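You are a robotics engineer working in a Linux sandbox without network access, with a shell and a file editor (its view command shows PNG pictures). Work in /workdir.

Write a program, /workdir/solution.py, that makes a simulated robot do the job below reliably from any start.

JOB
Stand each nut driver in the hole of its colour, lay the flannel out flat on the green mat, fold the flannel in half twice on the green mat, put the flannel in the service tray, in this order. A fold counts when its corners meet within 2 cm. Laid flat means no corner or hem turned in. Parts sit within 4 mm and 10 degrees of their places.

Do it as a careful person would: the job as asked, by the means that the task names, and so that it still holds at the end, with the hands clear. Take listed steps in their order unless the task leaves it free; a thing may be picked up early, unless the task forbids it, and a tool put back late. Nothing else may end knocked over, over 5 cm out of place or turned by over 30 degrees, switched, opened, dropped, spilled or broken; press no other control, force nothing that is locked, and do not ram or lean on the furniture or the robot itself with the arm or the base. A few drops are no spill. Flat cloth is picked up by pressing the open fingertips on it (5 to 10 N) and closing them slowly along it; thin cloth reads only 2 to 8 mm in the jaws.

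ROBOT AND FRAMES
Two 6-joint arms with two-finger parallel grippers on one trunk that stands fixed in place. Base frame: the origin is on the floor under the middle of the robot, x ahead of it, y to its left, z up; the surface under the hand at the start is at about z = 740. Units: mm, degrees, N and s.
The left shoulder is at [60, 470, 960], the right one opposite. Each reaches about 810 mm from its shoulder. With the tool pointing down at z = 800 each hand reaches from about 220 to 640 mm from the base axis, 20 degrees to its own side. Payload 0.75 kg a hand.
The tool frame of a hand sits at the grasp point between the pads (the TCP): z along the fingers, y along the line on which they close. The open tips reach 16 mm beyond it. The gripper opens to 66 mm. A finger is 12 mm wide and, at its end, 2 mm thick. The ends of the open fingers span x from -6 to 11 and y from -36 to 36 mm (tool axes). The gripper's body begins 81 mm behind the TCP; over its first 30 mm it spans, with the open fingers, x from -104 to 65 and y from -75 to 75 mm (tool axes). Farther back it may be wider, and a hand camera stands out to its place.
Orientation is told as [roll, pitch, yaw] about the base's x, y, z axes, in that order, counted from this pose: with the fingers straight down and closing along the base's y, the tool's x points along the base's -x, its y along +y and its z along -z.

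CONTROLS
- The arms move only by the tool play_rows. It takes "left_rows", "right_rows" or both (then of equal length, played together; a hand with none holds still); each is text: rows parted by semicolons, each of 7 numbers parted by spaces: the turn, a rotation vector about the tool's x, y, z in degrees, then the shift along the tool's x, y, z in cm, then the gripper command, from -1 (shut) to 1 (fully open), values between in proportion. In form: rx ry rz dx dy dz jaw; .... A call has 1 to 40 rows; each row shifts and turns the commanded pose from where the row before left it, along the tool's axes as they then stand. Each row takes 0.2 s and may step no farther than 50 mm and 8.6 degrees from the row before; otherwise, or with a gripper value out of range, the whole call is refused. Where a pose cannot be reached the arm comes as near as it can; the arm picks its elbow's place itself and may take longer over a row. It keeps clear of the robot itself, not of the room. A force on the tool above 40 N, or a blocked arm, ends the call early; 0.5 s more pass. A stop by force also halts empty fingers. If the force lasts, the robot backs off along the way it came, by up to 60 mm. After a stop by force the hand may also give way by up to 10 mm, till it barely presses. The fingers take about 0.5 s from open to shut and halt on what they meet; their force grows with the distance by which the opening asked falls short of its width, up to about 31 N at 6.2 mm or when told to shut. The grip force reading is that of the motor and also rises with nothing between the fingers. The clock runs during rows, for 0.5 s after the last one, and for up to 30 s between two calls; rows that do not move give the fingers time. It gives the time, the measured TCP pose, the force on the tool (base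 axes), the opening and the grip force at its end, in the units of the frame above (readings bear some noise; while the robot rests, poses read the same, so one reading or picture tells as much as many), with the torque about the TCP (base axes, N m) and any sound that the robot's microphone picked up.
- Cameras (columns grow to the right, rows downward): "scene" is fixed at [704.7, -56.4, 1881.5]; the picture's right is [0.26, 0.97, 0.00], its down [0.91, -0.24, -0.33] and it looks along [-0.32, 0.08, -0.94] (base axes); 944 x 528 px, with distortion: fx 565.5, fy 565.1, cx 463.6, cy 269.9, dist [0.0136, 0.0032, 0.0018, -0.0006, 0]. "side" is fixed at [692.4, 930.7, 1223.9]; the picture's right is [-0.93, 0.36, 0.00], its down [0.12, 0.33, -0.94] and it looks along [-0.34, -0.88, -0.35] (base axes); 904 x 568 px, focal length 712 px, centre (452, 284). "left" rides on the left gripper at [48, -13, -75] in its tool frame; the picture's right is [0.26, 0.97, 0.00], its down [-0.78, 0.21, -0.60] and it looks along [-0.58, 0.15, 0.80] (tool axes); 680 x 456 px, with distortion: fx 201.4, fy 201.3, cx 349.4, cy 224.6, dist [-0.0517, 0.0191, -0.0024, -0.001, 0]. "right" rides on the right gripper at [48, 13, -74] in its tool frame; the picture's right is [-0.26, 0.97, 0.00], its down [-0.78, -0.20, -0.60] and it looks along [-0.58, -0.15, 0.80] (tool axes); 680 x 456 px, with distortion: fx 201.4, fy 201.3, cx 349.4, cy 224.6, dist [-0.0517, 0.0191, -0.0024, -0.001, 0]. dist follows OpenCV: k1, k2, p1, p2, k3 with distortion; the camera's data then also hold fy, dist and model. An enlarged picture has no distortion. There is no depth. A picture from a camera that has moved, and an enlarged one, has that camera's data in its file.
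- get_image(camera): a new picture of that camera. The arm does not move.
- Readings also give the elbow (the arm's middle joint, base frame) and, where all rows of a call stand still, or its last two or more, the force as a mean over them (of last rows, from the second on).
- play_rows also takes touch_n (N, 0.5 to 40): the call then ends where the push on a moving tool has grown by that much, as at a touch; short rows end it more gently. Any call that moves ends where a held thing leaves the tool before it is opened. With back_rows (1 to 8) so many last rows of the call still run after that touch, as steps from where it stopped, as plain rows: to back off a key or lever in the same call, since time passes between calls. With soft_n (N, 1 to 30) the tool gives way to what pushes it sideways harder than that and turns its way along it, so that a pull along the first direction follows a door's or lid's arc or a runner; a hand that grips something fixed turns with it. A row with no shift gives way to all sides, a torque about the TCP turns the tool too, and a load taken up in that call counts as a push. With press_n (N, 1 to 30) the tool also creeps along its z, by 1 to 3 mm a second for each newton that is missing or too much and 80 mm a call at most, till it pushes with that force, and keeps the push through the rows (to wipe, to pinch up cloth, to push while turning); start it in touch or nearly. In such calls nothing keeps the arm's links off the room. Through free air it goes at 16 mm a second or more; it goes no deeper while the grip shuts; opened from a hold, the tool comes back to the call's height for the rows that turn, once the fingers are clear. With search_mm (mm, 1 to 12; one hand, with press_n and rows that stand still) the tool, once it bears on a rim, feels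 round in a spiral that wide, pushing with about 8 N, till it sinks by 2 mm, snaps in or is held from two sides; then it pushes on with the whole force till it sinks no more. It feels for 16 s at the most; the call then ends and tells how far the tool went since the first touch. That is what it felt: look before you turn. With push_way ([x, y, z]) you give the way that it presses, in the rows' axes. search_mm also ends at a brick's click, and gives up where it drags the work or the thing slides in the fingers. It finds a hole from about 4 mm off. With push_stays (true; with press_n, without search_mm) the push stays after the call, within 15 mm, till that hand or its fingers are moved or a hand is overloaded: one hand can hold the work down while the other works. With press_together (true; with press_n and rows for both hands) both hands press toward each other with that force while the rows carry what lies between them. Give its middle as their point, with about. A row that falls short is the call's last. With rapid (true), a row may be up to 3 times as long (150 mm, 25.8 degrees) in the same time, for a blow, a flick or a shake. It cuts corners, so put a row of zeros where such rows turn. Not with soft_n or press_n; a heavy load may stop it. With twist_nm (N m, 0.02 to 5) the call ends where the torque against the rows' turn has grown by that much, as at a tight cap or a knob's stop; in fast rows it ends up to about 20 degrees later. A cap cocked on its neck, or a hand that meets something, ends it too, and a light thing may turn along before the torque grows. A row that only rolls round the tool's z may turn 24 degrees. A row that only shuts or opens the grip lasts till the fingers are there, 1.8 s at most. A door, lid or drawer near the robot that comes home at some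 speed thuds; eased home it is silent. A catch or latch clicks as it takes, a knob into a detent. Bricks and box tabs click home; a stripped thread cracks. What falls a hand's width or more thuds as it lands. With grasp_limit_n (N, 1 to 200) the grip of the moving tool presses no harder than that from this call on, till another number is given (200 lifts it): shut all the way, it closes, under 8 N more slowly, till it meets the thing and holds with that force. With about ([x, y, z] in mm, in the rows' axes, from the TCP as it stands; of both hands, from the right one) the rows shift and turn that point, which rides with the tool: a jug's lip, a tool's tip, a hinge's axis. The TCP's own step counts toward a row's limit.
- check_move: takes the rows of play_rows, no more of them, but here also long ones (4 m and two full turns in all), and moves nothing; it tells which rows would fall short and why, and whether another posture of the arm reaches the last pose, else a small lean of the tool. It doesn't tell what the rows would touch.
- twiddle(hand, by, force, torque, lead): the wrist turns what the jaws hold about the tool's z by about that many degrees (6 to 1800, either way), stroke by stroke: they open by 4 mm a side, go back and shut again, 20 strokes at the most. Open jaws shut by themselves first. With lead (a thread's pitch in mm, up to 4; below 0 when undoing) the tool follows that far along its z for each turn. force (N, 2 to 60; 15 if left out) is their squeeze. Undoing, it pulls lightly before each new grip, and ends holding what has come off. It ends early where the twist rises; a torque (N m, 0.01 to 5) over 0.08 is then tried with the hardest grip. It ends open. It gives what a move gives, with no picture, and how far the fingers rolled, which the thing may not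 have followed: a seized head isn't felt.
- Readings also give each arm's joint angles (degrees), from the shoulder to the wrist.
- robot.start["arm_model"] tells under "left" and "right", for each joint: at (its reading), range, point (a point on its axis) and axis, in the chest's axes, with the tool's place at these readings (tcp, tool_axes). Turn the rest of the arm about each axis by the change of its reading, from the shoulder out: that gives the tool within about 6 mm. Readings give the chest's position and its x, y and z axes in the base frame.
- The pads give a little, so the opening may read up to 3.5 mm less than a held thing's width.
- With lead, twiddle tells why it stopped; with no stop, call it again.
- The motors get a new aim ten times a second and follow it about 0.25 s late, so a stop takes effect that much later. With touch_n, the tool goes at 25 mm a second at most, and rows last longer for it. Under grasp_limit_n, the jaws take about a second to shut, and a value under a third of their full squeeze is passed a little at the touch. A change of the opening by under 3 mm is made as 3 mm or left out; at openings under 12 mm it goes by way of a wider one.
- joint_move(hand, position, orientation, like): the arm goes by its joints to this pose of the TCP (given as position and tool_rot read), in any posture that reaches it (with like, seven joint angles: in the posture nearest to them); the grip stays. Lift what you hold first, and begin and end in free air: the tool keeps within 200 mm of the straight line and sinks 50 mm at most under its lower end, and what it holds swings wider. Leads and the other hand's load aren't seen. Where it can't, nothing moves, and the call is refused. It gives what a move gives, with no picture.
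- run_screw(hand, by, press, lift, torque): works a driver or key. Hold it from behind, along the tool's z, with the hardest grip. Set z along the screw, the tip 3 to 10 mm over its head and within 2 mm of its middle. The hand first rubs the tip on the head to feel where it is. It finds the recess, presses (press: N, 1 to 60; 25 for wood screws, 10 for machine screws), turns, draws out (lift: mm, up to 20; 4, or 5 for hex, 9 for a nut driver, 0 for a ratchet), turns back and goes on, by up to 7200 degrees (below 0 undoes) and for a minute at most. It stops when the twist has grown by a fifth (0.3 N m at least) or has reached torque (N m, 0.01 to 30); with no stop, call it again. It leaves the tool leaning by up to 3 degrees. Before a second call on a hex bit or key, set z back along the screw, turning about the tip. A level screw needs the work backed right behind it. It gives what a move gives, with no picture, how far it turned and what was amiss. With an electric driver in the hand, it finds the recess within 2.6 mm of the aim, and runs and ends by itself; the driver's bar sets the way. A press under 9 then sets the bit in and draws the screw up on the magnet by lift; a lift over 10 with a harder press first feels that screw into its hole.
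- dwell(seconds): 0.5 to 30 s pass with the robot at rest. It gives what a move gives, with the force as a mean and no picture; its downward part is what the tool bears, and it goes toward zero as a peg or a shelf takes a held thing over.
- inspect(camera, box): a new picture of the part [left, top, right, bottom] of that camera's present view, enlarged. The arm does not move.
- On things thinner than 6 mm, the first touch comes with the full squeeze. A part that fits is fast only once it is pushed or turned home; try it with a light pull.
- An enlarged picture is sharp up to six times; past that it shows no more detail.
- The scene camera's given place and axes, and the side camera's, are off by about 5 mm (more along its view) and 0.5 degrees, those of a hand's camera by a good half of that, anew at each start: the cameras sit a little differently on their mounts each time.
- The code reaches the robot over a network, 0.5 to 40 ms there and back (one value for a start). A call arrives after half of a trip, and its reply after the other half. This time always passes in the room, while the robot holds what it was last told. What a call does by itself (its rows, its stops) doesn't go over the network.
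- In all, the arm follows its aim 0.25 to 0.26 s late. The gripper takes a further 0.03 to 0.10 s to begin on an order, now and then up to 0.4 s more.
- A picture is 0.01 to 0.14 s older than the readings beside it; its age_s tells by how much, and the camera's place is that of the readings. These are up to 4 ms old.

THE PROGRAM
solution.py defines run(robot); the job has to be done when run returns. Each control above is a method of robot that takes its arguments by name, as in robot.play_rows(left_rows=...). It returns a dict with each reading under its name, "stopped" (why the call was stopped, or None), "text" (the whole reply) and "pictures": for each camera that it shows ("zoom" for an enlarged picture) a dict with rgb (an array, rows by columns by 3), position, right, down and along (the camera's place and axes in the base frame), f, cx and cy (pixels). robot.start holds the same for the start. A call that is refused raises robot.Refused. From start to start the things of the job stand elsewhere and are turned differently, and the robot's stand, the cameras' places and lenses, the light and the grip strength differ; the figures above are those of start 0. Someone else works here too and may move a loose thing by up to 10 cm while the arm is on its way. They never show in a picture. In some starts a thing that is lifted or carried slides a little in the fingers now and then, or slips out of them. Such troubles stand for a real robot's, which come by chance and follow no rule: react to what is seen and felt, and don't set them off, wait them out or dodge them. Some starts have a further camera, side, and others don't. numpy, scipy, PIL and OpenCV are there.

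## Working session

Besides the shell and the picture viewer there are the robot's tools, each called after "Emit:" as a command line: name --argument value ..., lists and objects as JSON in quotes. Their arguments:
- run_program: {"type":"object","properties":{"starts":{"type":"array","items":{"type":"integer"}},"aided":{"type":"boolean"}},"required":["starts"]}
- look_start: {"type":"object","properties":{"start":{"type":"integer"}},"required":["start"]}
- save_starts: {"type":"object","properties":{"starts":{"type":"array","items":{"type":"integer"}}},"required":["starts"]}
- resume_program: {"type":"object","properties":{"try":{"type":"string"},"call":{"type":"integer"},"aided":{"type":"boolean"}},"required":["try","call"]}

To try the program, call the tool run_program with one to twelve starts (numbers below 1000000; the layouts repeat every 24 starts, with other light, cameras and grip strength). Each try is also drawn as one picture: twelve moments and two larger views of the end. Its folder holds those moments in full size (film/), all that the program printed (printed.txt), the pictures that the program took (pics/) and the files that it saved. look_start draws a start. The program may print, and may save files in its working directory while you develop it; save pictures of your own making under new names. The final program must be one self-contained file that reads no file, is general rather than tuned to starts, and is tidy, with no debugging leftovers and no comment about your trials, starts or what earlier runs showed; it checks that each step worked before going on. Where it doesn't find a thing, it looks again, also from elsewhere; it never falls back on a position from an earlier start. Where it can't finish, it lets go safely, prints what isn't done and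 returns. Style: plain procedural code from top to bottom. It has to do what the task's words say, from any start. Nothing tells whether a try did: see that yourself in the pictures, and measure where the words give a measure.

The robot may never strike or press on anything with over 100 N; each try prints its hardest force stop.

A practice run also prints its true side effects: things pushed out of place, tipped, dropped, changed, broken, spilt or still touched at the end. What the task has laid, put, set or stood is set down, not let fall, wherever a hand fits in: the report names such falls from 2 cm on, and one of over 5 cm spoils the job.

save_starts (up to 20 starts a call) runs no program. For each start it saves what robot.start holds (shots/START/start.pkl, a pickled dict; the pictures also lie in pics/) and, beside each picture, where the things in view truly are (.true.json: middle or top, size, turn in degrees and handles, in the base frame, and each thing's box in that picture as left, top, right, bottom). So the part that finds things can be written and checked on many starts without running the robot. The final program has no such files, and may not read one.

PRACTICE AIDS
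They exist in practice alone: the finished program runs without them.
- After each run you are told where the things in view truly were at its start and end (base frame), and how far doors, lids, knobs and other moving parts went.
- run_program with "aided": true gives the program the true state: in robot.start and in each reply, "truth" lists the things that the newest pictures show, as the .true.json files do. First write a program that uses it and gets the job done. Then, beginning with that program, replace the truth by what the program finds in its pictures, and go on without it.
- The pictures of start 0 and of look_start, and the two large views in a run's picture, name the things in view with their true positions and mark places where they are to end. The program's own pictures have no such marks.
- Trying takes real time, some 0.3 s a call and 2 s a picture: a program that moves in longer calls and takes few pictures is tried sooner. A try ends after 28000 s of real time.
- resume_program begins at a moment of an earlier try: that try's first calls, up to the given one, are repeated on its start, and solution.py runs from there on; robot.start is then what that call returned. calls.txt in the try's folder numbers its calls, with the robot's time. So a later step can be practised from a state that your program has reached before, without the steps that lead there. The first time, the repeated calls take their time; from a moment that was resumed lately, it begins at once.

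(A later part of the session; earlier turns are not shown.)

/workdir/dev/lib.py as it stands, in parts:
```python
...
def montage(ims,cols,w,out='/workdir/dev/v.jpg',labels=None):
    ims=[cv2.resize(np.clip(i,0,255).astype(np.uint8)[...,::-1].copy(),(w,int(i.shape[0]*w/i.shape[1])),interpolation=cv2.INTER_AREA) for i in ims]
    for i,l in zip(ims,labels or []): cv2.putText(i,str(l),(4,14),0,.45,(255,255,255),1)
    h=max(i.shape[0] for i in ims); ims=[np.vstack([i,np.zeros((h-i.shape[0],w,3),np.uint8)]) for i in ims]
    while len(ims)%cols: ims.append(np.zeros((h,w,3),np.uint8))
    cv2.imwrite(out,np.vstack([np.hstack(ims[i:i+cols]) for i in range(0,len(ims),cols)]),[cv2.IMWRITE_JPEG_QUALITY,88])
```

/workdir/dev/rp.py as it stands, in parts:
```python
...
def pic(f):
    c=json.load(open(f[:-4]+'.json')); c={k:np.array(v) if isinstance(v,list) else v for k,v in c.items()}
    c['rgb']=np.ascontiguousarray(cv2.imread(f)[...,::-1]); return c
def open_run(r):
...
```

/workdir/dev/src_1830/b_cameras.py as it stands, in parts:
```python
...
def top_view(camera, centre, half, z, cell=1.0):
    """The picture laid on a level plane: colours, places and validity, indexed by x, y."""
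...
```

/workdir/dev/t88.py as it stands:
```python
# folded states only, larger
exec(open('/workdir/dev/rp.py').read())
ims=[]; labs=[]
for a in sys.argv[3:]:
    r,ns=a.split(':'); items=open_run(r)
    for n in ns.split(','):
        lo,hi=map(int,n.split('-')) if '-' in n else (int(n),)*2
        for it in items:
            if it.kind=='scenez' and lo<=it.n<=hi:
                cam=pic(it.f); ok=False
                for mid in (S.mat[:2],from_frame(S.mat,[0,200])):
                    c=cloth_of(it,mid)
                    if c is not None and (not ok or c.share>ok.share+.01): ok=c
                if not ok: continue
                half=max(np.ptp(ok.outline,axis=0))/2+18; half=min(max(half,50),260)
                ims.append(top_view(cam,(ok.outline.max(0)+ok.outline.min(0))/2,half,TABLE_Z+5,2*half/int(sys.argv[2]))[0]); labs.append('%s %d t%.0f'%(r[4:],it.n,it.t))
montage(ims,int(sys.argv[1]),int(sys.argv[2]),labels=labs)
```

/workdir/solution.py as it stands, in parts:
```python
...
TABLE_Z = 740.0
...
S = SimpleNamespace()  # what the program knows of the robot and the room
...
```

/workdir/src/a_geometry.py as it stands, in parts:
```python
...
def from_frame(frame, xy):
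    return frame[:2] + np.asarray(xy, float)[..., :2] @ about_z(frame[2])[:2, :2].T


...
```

View /workdir/dev/v.jpg

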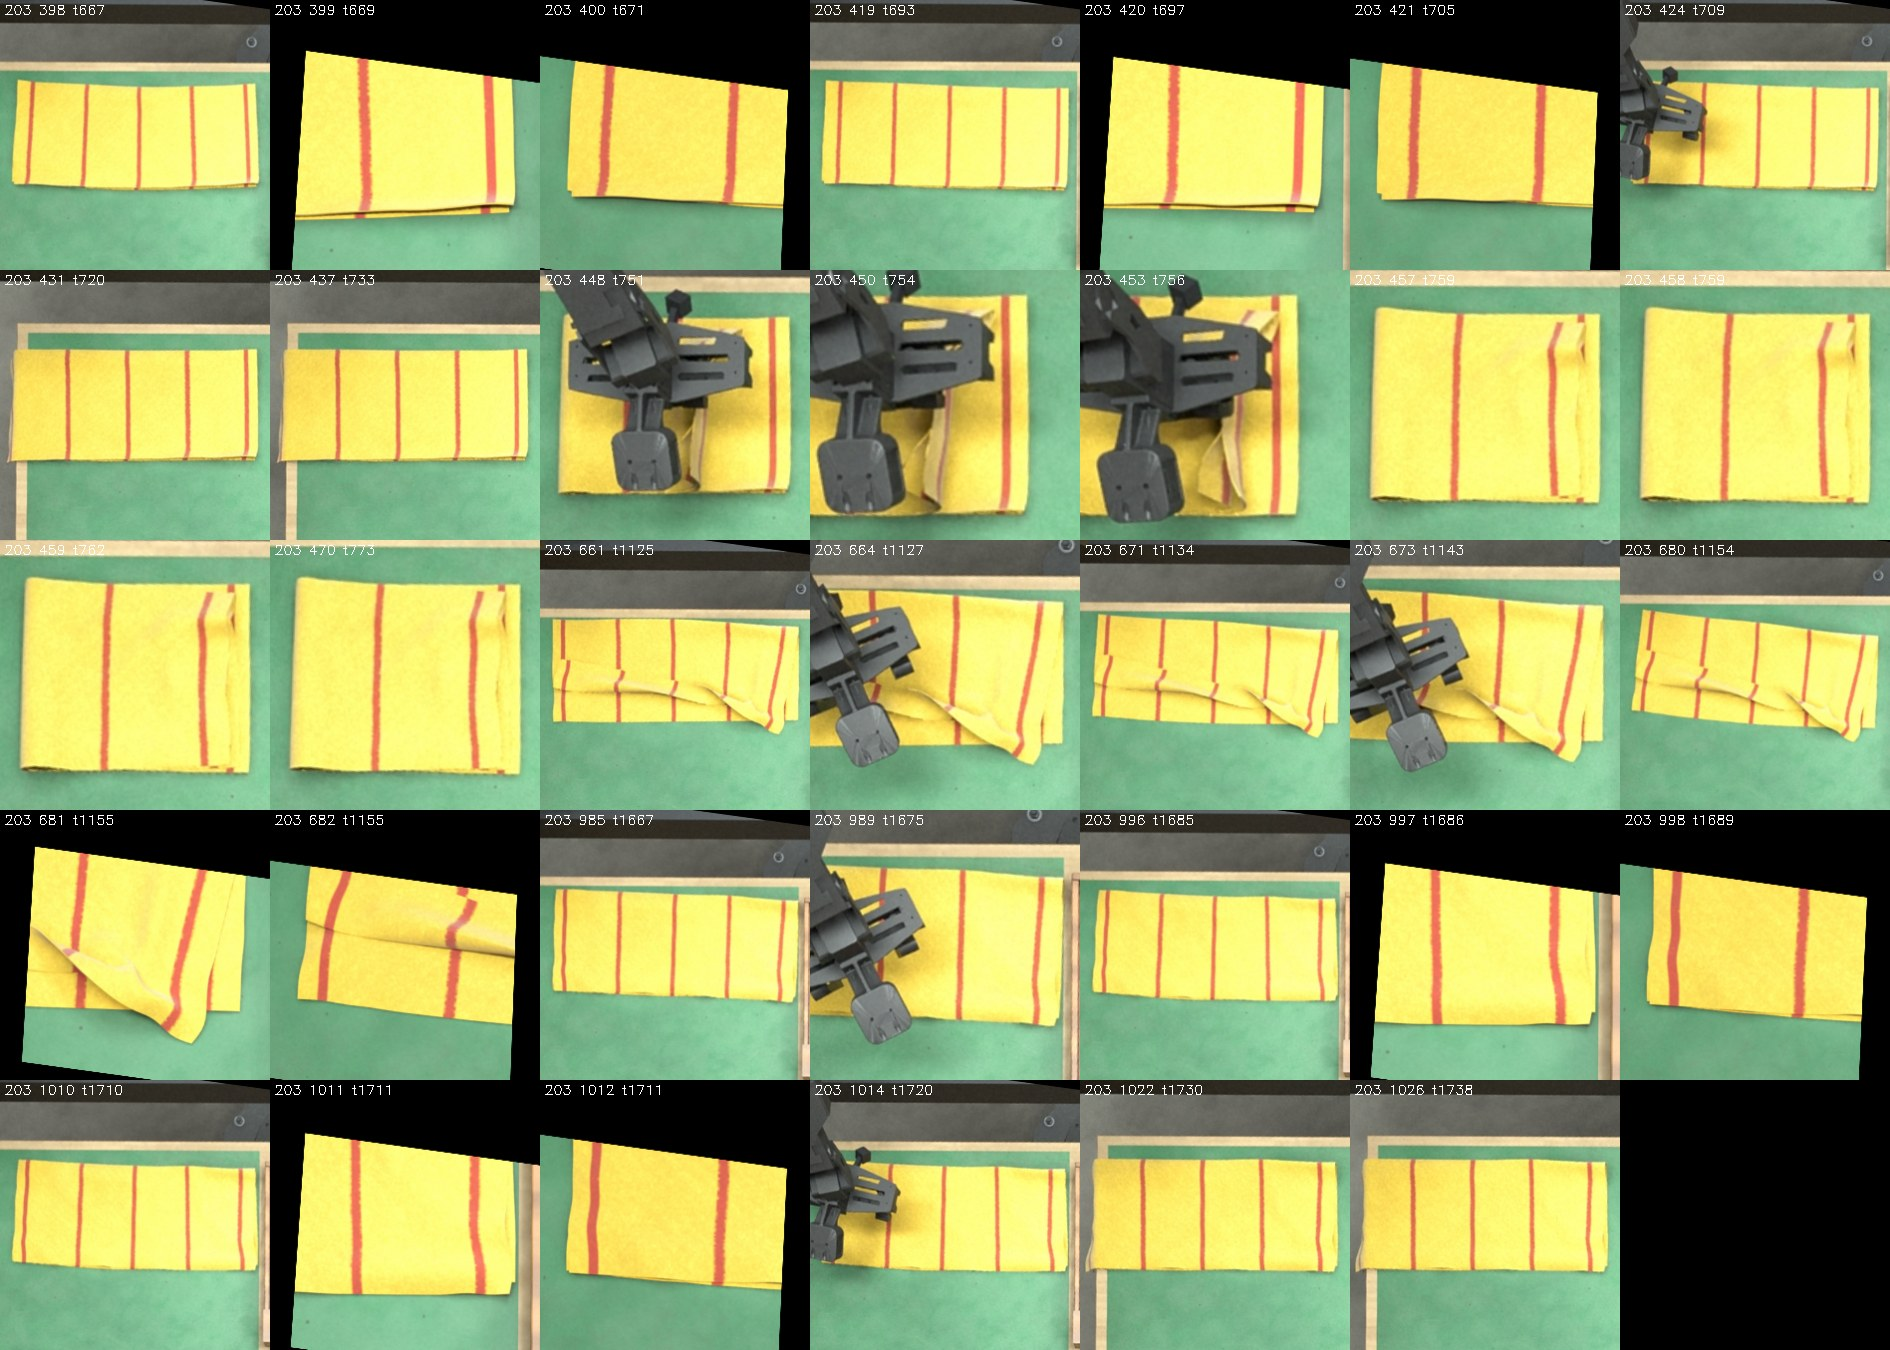

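```bash
cd /workdir; python3 dev/t88.py 7 270 107_203:625-660,1030-1075,1290-1420
```

```text
(no output)
```

View /workdir/dev/v.jpg

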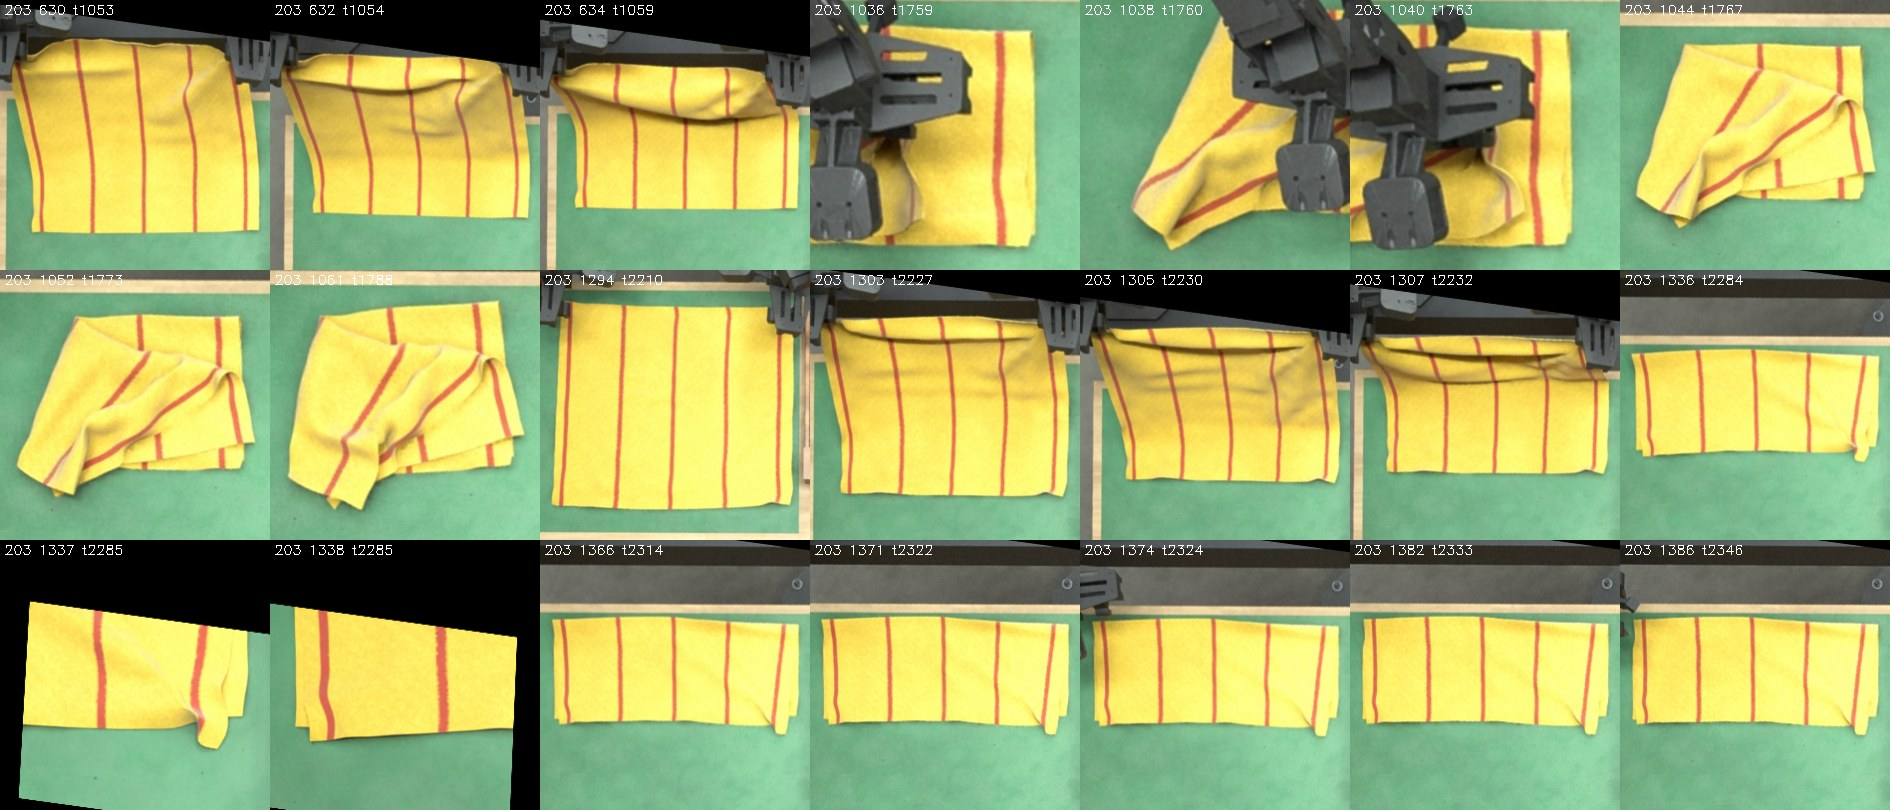

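```bash
cd /workdir; ls runs/107_start206; awk '$2>985 && $2<1035' runs/107_start206/calls.txt | cut -c1-260; grep -a -n "wall end" -A12 runs/106_start134/log.txt | cut -c1-420; grep -a -n "wall end" -B8 runs/106_start134/log.txt | cut -c1-300
```

```text
calls.txt
film
film.png
idx.pkl
pics
printed.txt
solution.py
572 986.0 s play_rows
573 986.7 s joint_move
574 989.7 s play_rows
575 989.7 s inspect
576 994.1 s play_rows
577 994.9 s play_rows
578 995.7 s play_rows
579 996.5 s play_rows
580 996.5 s inspect
581 998.3 s play_rows
582 999.9 s play_rows
583 1002.4 s play_rows
584 1005.1 s play_rows
585 1006.6 s play_rows
586 1008.4 s play_rows
587 1010.1 s play_rows
588 1012.1 s play_rows
589 1013.8 s play_rows
590 1017.4 s play_rows
591 1018.9 s play_rows
592 1020.1 s play_rows
593 1022.6 s play_rows
594 1023.5 s play_rows
595 1024.3 s joint_move
596 1030.9 s play_rows
597 1030.9 s inspect
598 1031.0 s inspect
599 1033.6 s play_rows
600 1033.6 s inspect
1050:wall end [-171. -167.] 77.20000000000005
1051-[2776 1309.1] n16  | r [312.9 254.7 808.8] e[  5.8 -10.5  -8.4] q[  71   67   43    1    9 -112] F[3 8 3] w3.1 g25 fell short
1052-      TEXT right hand out of reach, approached as far as the arm can: row 16 (row 16: the arm would meet the robot's body; short by 6.0 mm and 5.0 degrees) right joints allow a turn about the tool's z of: [290.0, 0.0]
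1053-MISHAP stow out of reach
1054-[2783 1310.2] n2  | l [246.3 470.6 991.4] e[-3.7  0.6  1.4] q[  0 -32 130   0  80  -2] F[ 1 -1  0] w30.1 g0 | r [313.1 254.5 808.7] e[ 0.2 -0.1 -0.1] q[  71   67   43    1   10 -112] F[ 7 12  1] w30.4 g0 
1055-[2792 1311.7] n5  | l [ 247.3  470.4 1051. ] e[-2.7  0.4  1. ] q[  0 -32 118   0  92  -2] F[-4  1 -4] w30.1 g0 | r [307.5 254.5 863.9] e[-5.4 -0.1 -4.9] q[  71   61   44    0   15 -112] F[ 1  1 -5] w30.4 g0 
1056-[2798 1314.8] n13  | l [109.6 285.3 989.7] e[ 0.4 -1.2 -0.3] q[-76 -30 129   0  79  -3] F[ 2 -5  2] w30.1 g0 
1057-[2799 1315.8] n2  | r [306.7 254.8 912.2] e[-6.2  0.2 -2.8] q[  71   57   42    0   21 -112] F[ 2  1 -4] w30.4 g0 
1058-[2800 1316.5] n0 {'joints': 1} | r [306.5 254.3 911.6] e[-6.4 -0.4 -3.4] q[  71   57   42    0   21 -112] F[ 0 -2  0] w30.4 g0 
1059-[2807 1322.8] n29  | r [ 249.  -469.5  992.3] e[-1.   0.5  2.3] q[ -1 -31 129   1  80  -5] F[5 1 2] w30.4 g0 
1060-   pic c135_scenez
1061-TRUTH [[257, 143, 742], [260, 138, 745], [257, 141, 747], [269, 142, 741]] {'top_z': 771.0, 'lies_open': 0.16}
1062-cloth share 0.17 [(251, 137, 101, 1.0), (419, 158, 108, 0.72), (412, 270, 103, 0.3), (239, 271, 104, 0.3), (234, 219, 144, 0.0)]
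1042-   pic c134_rightz
1043-TIPS [ 72 169  -5] [3.8]
1044-[2691 1296.7] n10  | r [ 319.2 -211.2  794.2] e[-0.6 -0.1 -0.8] q[ 44  20 115   2  43  39] F[-4 -6  2] w3.1 g25 
1045-[2701 1298.2] n5  | r [ 368.8 -212.7  794.1] e[-1.  -1.6 -0.9] q[ 39  25 106   1  48   6] F[-6 -4  1] w3.1 g25 
1046-[2711 1299.9] n6  | r [ 417.9 -183.6  793.3] e[-1.9 -2.4 -1.7] q[ 39  34  90   1  55 -30] F[-7 -4  1] w3.1 g25 
1047-[2720 1301.7] n6  | r [ 442.8 -123.4  792.6] e[-2.1 -2.2 -2.4] q[ 42  43  72   1  63 -67] F[-8 -7  1] w3.1 g25 
1048-[2734 1303.6] n7  | r [432.8 -38.3 790.2] e[-2.2 -2.1 -4.8] q[  49   55   49    1   74 -104] F[-10 -12   1] w3.1 g25 
1049-[2747 1305.3] n6  | r [403.7  62.3 790.4] e[-1.3 -1.5 -4.6] q[  57   61   38    1   67 -127] F[ -8 -12   2] w3.1 g25 
1050:wall end [-171. -167.] 77.20000000000005
```

```bash
cd /workdir; cat src/a_geometry.py | sed -n 60,196p; cat src/d_motion.py
```

```text
    return np.concatenate([xy, np.full(xy.shape[:-1] + (1,), float(z))], -1)


def heading(v):
    return np.degrees(np.arctan2(v[1], v[0]))


def direction(angle):
    return np.array([np.cos(np.radians(angle)), np.sin(np.radians(angle))])


def across(v):
    return np.array([-v[1], v[0]])


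def wrap(angle, period=360.0):
    return (angle + period / 2) % period - period / 2


def turned(vector):
    return cv2.Rodrigues(np.radians(np.asarray(vector, float)))[0]


def turn_of(axes):
    return Rotation.from_matrix(axes).as_rotvec(degrees=True)


def about_z(angle):
    c, s = direction(angle)
    return np.array([[c, -s, 0.0], [s, c, 0.0], [0.0, 0.0, 1.0]])


def about_y(angle):
    c, s = direction(angle)
    return np.array([[c, 0.0, s], [0.0, 1.0, 0.0], [-s, 0.0, c]])


def tool_axes(yaw, lean=0.0):
    """Fingers down and closing across the yaw, their tips leaning toward the yaw."""
    return about_z(yaw) @ about_y(-lean) @ FINGERS_DOWN


def to_frame(frame, xy):
    """Base coordinates into those of a flat frame (x, y, yaw)."""
    return (np.asarray(xy, float)[..., :2] - frame[:2]) @ about_z(frame[2])[:2, :2]


def from_frame(frame, xy):
    return frame[:2] + np.asarray(xy, float)[..., :2] @ about_z(frame[2])[:2, :2].T


def within(frame, box, xy, margin=0.0):
    local = to_frame(frame, xy)
    return np.all((local > np.subtract(box[0], margin)) & (local < np.add(box[1], margin)), -1)


# ---------------------------------------------------------------- kinematics
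# An arm's model holds six offsets of its joints, the shift of its base and the base's tilt.
# Without one, the fitted model is meant; AS_READ gives the pose that the robot reports.

AS_READ = np.zeros(11)
TCP = np.zeros(3)


def arm_chain(hand, q, model=None):
    """The tool's pose, with the axes of the six joints and a point on each."""
    model = S.model[hand] if model is None else model
    q, shoulder = q + model[:6], SHOULDER[hand] + model[6:9]
    waist = turned([model[9], model[10], 0]) @ about_z(q[0])
    fore = waist @ about_y(q[1] + q[2])
    roll = fore @ about_z(q[3])
    axes = roll @ about_y(q[4]) @ about_z(q[5])
    elbow = shoulder + waist @ about_y(q[1]) @ UPPER_ARM
    wrist = elbow + FOREARM * fore[:, 2]
    spins = np.array([waist[:, 2], waist[:, 1], waist[:, 1], fore[:, 2], roll[:, 1], axes[:, 2]])
    return wrist + WRIST * axes[:, 2], axes, spins, np.array([shoulder, shoulder, elbow, wrist, wrist, wrist])


def tool_pose(hand, q, point=TCP, model=None):
    position, axes = arm_chain(hand, q, model)[:2]
    return position + axes @ point, axes


def solve_near(hand, place, axes, near, point=TIP, freedom=8.0, model=None):
    """Joint angles close to `near` that bring a point of the tool to a place.

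    The orientation gives way at the joints' ends and where the wrist is straight.
    """
    low, high = (JOINT_LOW, JOINT_HIGH) if model is None else (JOINT_LOW - 30, JOINT_HIGH + 30)
    q = np.clip(near, low, high)
    for _ in range(25):
        position, now, spins, points = arm_chain(hand, q, model)
        position = position + now @ point
        slope = np.vstack([np.radians(np.cross(spins, position - points).T) * 8, spins.T, np.eye(6) / freedom])
        error = np.r_[(place - position) * 8, turn_of(axes @ now.T), (near - q) / freedom]
        step = np.linalg.lstsq(slope, error, rcond=None)[0]
        stuck = ((q >= high) & (step > 0)) | ((q <= low) & (step < 0))
        if stuck.any():
            step = np.linalg.lstsq(slope * ~stuck, error, rcond=None)[0]
        size = np.abs(step).max()
        q = np.clip(q + step * min(1.0, 12.0 / (size + 1e-9)), low, high)
        if size < 0.01:
            break
    return q


def postures(hand, place, axes, point=TIP, margin=0.0):
    """All joint angles within the joints' ranges that give exactly this pose."""
    model = S.model[hand]
    level = turned([-model[9], -model[10], 0])
    wrist = level @ (place - axes @ (point + WRIST * UP) - SHOULDER[hand] - model[6:9])
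    upper = length(UPPER_ARM)
    cosine = (wrist @ wrist - upper ** 2 - FOREARM ** 2) / (2 * upper * FOREARM)
    if abs(cosine) > 1:
        return []
    bend, crank = np.degrees(np.arccos(cosine)), heading(UPPER_ARM[[2, 0]])
    q1, q3 = heading(wrist), bend + crank
    q2 = heading([wrist[2], length(wrist[:2])]) - heading([upper, 0] + FOREARM * direction(bend)) - crank
    rest = (about_z(q1) @ about_y(q2 + q3)).T @ level @ axes
    q4, q6 = heading(rest[:2, 2]), heading([-rest[2, 0], rest[2, 1]])
    q5 = np.degrees(np.arccos(np.clip(rest[2, 2], -1, 1)))
    found = wrap(np.array([[q1, q2, q3, q4, q5, q6], [q1, q2, q3, q4 + 180, -q5, q6 + 180]]) - model[:6])
    return [q for q in found if np.all((q > JOINT_LOW + margin) & (q < JOINT_HIGH - margin))]


def other_hand(hand):
    return HANDS[1 - HANDS.index(hand)]


def bearing(hand, place):
    return heading(np.asarray(place)[:2] - SHOULDER[hand][:2])


def distance_from(hand, place):
    return length(np.asarray(place)[..., :2] - SHOULDER[hand][:2])


# ---------------------------------------------------------------- moving the arms
# The joints stick: each comes to rest short of its command. So the command leads the wanted
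# angle in the direction of travel, by a lag that is learned on the way.

USUAL_LAG = np.array([[-0.25, -1.0, -0.7, -0.5, -0.35, -0.6], [0.25, 0.3, 0.7, 0.5, 0.35, 0.6]])
GRIPPER_CORNERS = np.array([[x, side * y, z] for side in (-1, 1) for x, y, z in (
    (5, 36, 16), (14, 38, -15), (22, 42, -45), (65, 45, -81), (0, 75, -81), (0, 75, -92), (-104, 25, -81), (-55, 0, -70))], float)
GRIPPER_FACES = ConvexHull(GRIPPER_CORNERS).equations
TRAVEL_Z = 915.0


def read_pose(reply, hand):
    axes = Rotation.from_euler("xyz", reply[hand + "_tool_rot"], degrees=True).as_matrix() @ FINGERS_DOWN
    return np.array(reply[hand + "_position"], float), axes


def note(reply):
    S.last = reply
    for hand in HANDS:
        rounded = np.delete(reply[hand + "_joint angles"], 2) * JOINT_SIGN[hand]
        S.reading[hand] = solve_near(hand, *read_pose(reply, hand), rounded, TCP, 3.0, AS_READ)


def forget_calibration():
    S.model = {hand: np.zeros(11) for hand in HANDS}
    S.mount = {name: np.zeros(6) for name in HANDS + ("scene",)}
    S.holes = {}


def begin(robot):
    S.robot, S.reading, S.tray, S.standing, S.lying = robot, {}, None, set(), {}
    forget_calibration()
    note(robot.start)
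    S.goal = dict(S.reading)
    S.command = {hand: read_pose(robot.start, hand) for hand in HANDS}
    S.lead = {hand: np.zeros(6) for hand in HANDS}
    S.lag = {hand: USUAL_LAG.copy() for hand in HANDS}
    S.opening = {hand: FULLY_OPEN for hand in HANDS}
    S.adrift = {hand: True for hand in HANDS}
    S.misses = {hand: 0 for hand in HANDS}
    S.lens = {"scene": robot.start["pictures"]["scene"]}
    for hand in HANDS:
        place, axes = S.command[hand]
        S.lens[hand] = shifted(robot.start["pictures"][hand], axes.T, -axes.T @ place)


def width(hand):
    return S.last[hand + "_width"]


def now_at(hand, point=TIP):
    return tool_pose(hand, S.reading[hand], point)


def aimed_at(hand, point=TIP):
    return tool_pose(hand, S.goal[hand], point)


def go_by_joints(hand, q):
    """Command joint angles outright, which needs no straight path; returns whether that worked."""
    place, axes = tool_pose(hand, q, TCP, AS_READ)
    angles = Rotation.from_matrix(axes @ FINGERS_DOWN).as_euler("xyz", degrees=True)
    try:
        note(S.robot.joint_move(hand=hand, position=place.tolist(), orientation=angles.tolist(),
                                like=np.insert(q * JOINT_SIGN[hand], 2, 0.0).tolist()))
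    except S.robot.Refused:
        log("joint move refused", sys.exc_info()[1])  # DEV
        return False
    S.command[hand], S.adrift[hand] = (place, axes), bool(S.last["stopped"])
    report([hand], 0, {"joints": 1}, S.last["stopped"])  # DEV
    return not S.adrift[hand]


def bulge(hand, q):
    """How far the fingertips stray from the straight line when the joints go to these angles."""
    ends = [tool_pose(hand, angles, TIP)[0] for angles in (S.reading[hand], q, (S.reading[hand] + q) / 2)]
    return length(ends[2] - (ends[0] + ends[1]) / 2)


def rows_for(commands, openings):
    """Rows of text, the pose that each leaves commanded and the command that each belongs to."""
    rows, poses, sources = {hand: [] for hand in commands}, {hand: [S.command[hand]] for hand in commands}, []
    for i in range(len(next(iter(commands.values())))):
        aims = {hand: tool_pose(hand, commands[hand][i], TCP, AS_READ) for hand in commands}
        moves = {hand: (aims[hand][0] - poses[hand][-1][0], turn_of(poses[hand][-1][1].T @ aims[hand][1]))
                 for hand in commands}
        parts = max(int(max(length(shift) / 49.5, length(turn) / 8.5)) + 1 for shift, turn in moves.values())
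        sources += [i] * parts
        for hand, (shift, turn) in moves.items():
            for _ in range(parts):
                place, axes = poses[hand][-1]
                jaw = 2 * openings[hand][i] / FULLY_OPEN - 1
                rows[hand].append(" ".join("%.4f" % v for v in (*turn / parts, *axes.T @ shift / parts / 10, jaw)))
                poses[hand].append((place + shift / parts, axes @ turned(turn / parts)))
    return rows, poses, sources


def play(commands, openings, **options):
    """Play commanded joint angles as rows; returns why the robot stopped early, or None."""
    rows, poses, sources = rows_for(commands, openings)
    for first in range(0, len(sources), 40):
        note(S.robot.play_rows(**{hand + "_rows": "; ".join(rows[hand][first:first + 40]) for hand in rows}, **options))
        stopped, short = S.last["stopped"], re.search(r"row (\d+):.*short", S.last["text"])
        for hand in commands:
            S.command[hand] = poses[hand][min(first + 40, len(sources))]
            S.opening[hand] = openings[hand][-1]
        report(commands, len(sources), options, stopped or (short and "fell short"))  # DEV
        if short and not stopped:
            i = sources[first + int(short.group(1)) - 1]
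            if "body" not in S.last["text"] and all(
                    bulge(hand, commands[hand][i]) < 15 and go_by_joints(hand, commands[hand][i]) for hand in commands):
                rest = [{hand: values[hand][i + 1:] for hand in commands} for values in (commands, openings)]
                return play(*rest, **options)
            stopped = "out of reach"
        if not stopped and "press_n" not in options and any(
                length(read_pose(S.last, hand)[0] - S.command[hand][0]) > 50 for hand in commands):
            stopped = "far from its command"
            log("FAR FROM COMMAND")  # DEV
        if stopped or "press_n" in options:
            for hand in commands:
                axes = S.command[hand][1]
                S.goal[hand] = S.reading[hand]
                place, read_axes = tool_pose(hand, S.goal[hand] + S.lead[hand], TCP, AS_READ)
                S.command[hand] = (place, axes if length(turn_of(axes.T @ read_axes)) < 3 else read_axes)
                S.adrift[hand] = True
        if stopped:
            return stopped
    return None


def follow(paths, opening=None, **options):
    """Move through joint angles, one row each, the hands together."""
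    count = max(len(path) for path in paths.values())
    commands, openings = {}, {}
    for hand, path in paths.items():
        commands[hand] = []
        for q in list(path) + [path[-1]] * (count - len(path)):
            if np.abs(q - S.goal[hand]).max() > 1e-6:
                S.lead[hand] = np.clip(S.lead[hand] + 8 * (q - S.goal[hand]), *S.lag[hand])
            S.goal[hand] = q
            commands[hand].append(q + S.lead[hand])
        openings[hand] = np.broadcast_to(S.opening[hand] if opening is None else opening, count)
    return play(commands, openings, **options)


def anchor(hand):
    """In free air, set the command afresh after a stop has left it unknown."""
    q = S.reading[hand]
    if S.adrift[hand] and go_by_joints(hand, q + S.lead[hand]):
        S.goal[hand] = q


def settle(hands, tolerance=2.0, point=TIP):
    """In free air, nudge the joints that are off until the tool has come to where it is wanted."""
    for turn in range(4):
        commands = {}
        for hand in hands:
            if np.abs(S.goal[hand] - S.reading[hand]).max() > 3:
                S.goal[hand] = solve_near(hand, *aimed_at(hand, point), S.reading[hand], point)
            miss, lead, lag = S.goal[hand] - S.reading[hand], S.lead[hand], S.lag[hand]
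            pushing = np.array([lead <= lag[0] + 1e-6, lead >= lag[1] - 1e-6])
            if turn == 0 and not S.adrift[hand]:
                lag[:] = np.sort(np.clip(lag + 0.4 * miss * pushing, USUAL_LAG - 1.2, USUAL_LAG + 1.2), 0)
            place = now_at(hand, point)[0]
            if length(place - aimed_at(hand, point)[0]) > tolerance:
                _, _, spins, points = arm_chain(hand, S.reading[hand])
                matters = np.radians(np.abs(miss)) * length(np.cross(spins, place - points)) > 0.4 * tolerance
                middle, half = lag.mean(0), 0.4 * (lag[1] - lag[0])
                nudged = np.where(miss > 0, np.maximum(lead + 0.8 * miss, middle + half),
                                  np.minimum(lead + 0.8 * miss, middle - half))
                S.lead[hand] = np.where(matters, nudged, lead)
                if matters.any():
                    commands[hand] = [S.goal[hand] + S.lead[hand]]
        if not commands or play(commands, {hand: [S.opening[hand]] for hand in commands}):
            return


def line(hand, start, place, axes=None, point=TIP, step=36.0, count=None):
    """Joint angles along a straight line from those at `start`."""
    from_place, from_axes = tool_pose(hand, start, point)
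    turn = np.zeros(3) if axes is None else turn_of(from_axes.T @ axes)
    count = count or int(max(length(place - from_place) / step, length(turn) / 6.5)) + 1
    path = [start]
    for share in np.arange(1, count + 1) / count:
        aim = from_place + share * (place - from_place)
        path.append(solve_near(hand, aim, from_axes @ turned(share * turn), path[-1], point))
    return path[1:]


def move(hand, place, axes=None, point=TIP, step=36.0, opening=None, **options):
    return follow({hand: line(hand, S.goal[hand], place, axes, point, step)}, opening, **options)


def headroom(hand, q, load=(), ground=830.0):
    """How far the gripper and its load are above the ground and the things that stand on it."""
    points, as_read = (place + np.vstack([GRIPPER_CORNERS, *load]) @ axes.T
                       for place, axes in (tool_pose(hand, q), tool_pose(hand, q, TCP, AS_READ)))
    tops = np.where(np.minimum(points[:, 0], as_read[:, 0]) < 182, 864.0, ground)
    if S.holes:
        if ground > 730:
            tops[within(S.tray, TRAY_OUTSIDE, points, 60 if ground > 785 else 0)] = 778.0
        elif not within(S.tray, TRAY_INSIDE, tool_pose(hand, q, TIP)[0], -20):
            tops[within(S.tray, TRAY_OUTSIDE, points)] = 765.0
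        tops[within(S.tray, ((-25, -165), (25, 165)), points, 15)] = RAIL_Z + 8
        for colour in S.standing:
            tops[length(points[:, :2] - S.holes[colour]) < 42] = 888.0
    return (points[:, 2] - tops).min()


def arms_apart(hand, q):
    """The width of the widest upright gap between this arm and the other one as it stands."""
    ways, spread = direction(np.arange(0, 360, 10.0)), []
    for arm, angles in ((hand, q), (other_hand(hand), S.reading[other_hand(hand)])):
        place, axes, _, joints = arm_chain(arm, angles)
        spread.append(((place + GRIPPER_CORNERS @ axes.T)[:, :2] @ ways, joints[:, :2] @ ways))
    return np.max(np.minimum(spread[0][0].min(0), spread[0][1].min(0) - 45) - np.maximum(spread[1][0].max(0), spread[1][1].max(0) + 45))


def swing(hand, start, end, load=(), spare=20.0, step=40.0):
    """Joint angles from one posture to another, raised where the gripper would come too low."""
    poses = [tool_pose(hand, start + share * (end - start)) for share in np.linspace(0, 1, 13)]
    count = int(12 * max(max(length(b[0] - a[0]) / step, length(turn_of(a[1].T @ b[1])) / 7.0)
                         for a, b in zip(poses, poses[1:]))) + 1
    count = max(count, int(np.abs(end - start).max() / 9) + 1)
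    path = start + np.linspace(0, 1, count + 1)[:, None] * (end - start)
    for _ in range(3):
        lack = np.array([max(0.0, spare - headroom(hand, q, load)) for q in path])
        lack[[0, -1]] = 0
        if lack.max() < 2:
            break
        rows = np.arange(len(path))
        lift = np.max(lack[:, None] - 15.0 * np.abs(rows[:, None] - rows), 0).clip(0)
        for i in rows[1:-1]:
            place, axes = tool_pose(hand, path[i])
            path[i] = solve_near(hand, place + lift[i] * UP, axes, path[i], TCP, 1.5)
    return list(path[1:])


def rise(hand, start, z):
    """Joint angles that take the fingertips straight up to a height, if they are lower."""
    tip = tool_pose(hand, start, TIP)[0]
    return line(hand, start, at_height(tip, z)) if tip[2] < z - 2 else [start]


def travel(hand, end, opening=None, floor=TRAVEL_Z):
    """Take an empty hand up, across and down to a posture."""
    for attempt in range(3):
        up = rise(hand, S.goal[hand], floor + 60 * attempt)
        down = rise(hand, end, floor + 60 * attempt)[::-1]
        if S.adrift[hand]:
            follow({hand: up})
            anchor(hand)
            up = [S.goal[hand]]
        if attempt == 2 and go_by_joints(hand, down[0]):
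            S.goal[hand], up = down[0], down[:1]
        stopped = follow({hand: up + swing(hand, up[-1], down[0]) + down[1:] + [end]}, opening)
        if not stopped:
            if np.abs(S.reading[hand] - end).max() > 12 and bulge(hand, end) < 25:
                go_by_joints(hand, end + S.lead[hand])
            return
    raise Trouble("the %s arm was stopped on its way: %s" % (hand, stopped))


def nearest_posture(hand, options):
    return min(options, key=lambda q: np.abs(q - S.goal[hand]).sum())


def set_opening(hands, opening, rows=2, **options):
    return follow({hand: [S.goal[hand]] * rows for hand in hands}, opening, **options)


def parking(hand, region):
    """A posture near the shoulder in which the hand hides nothing of a region from above."""
    outline = cv2.convexHull(project(camera_at("scene"), region).astype(np.float32))
    for inward in (0, 25, 50, 75):
        yaw = -inward if hand == "left" else inward
        place = at_height(SHOULDER[hand][:2] + 190 * direction(yaw), 990)
        q = nearest_posture(hand, postures(hand, place, tool_axes(yaw)))
        position, axes = tool_pose(hand, q)
        pixels = project(camera_at("scene"), position + GRIPPER_CORNERS @ axes.T)
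        if all(cv2.pointPolygonTest(outline, tuple(pixel), True) < -4 for pixel in pixels):
            break
    return q


def park(hands, region):
    for hand in hands:
        q = parking(hand, region)
        if np.abs(q - S.goal[hand]).max() > 3:
            travel(hand, q)


def mat_corners(margin=0.0):
    return at_height(from_frame(S.mat, (MAT_HALF + margin) * np.array([[-1, -1], [1, -1], [1, 1], [-1, 1]])), TABLE_Z)


def tray_corners(margin=0.0):
    (x0, y0), (x1, y1) = np.add(TRAY_OUTSIDE, [[-margin], [margin]])
    return at_height(from_frame(S.tray, [[x0, y0], [x1, y0], [x1, y1], [x0, y1]]), TRAY_FLOOR_Z)
```

```bash
cd /workdir; cat > dev/t89.py <<'E'
exec(open('/workdir/dev/rp.py').read())
items=open_run(sys.argv[1]); ims=[]; labs=[]
for n in sys.argv[2].split(','):
    lo,hi=map(int,n.split('-'))
    for it in items:
        if it.kind=='scenez' and lo<=it.n<=hi:
            cam=pic(it.f); ims.append(top_view(cam,from_frame(S.mat,[-60,150]),230,TABLE_Z+10,1.0)[0]); labs.append('%d'%it.n)
montage(ims,4,460,labels=labs)
E
python3 dev/t89.py 107_206 625-660,960-1000; ls runs/107_start206/film
```

```text
00_0s.png
01_63s.png
02_125s.png
03_257s.png
04_399s.png
05_692s.png
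06_855s.png
07_1178s.png
08_1458s.png
09_1993s.png
10_2333s.png
11_2608s.png
```

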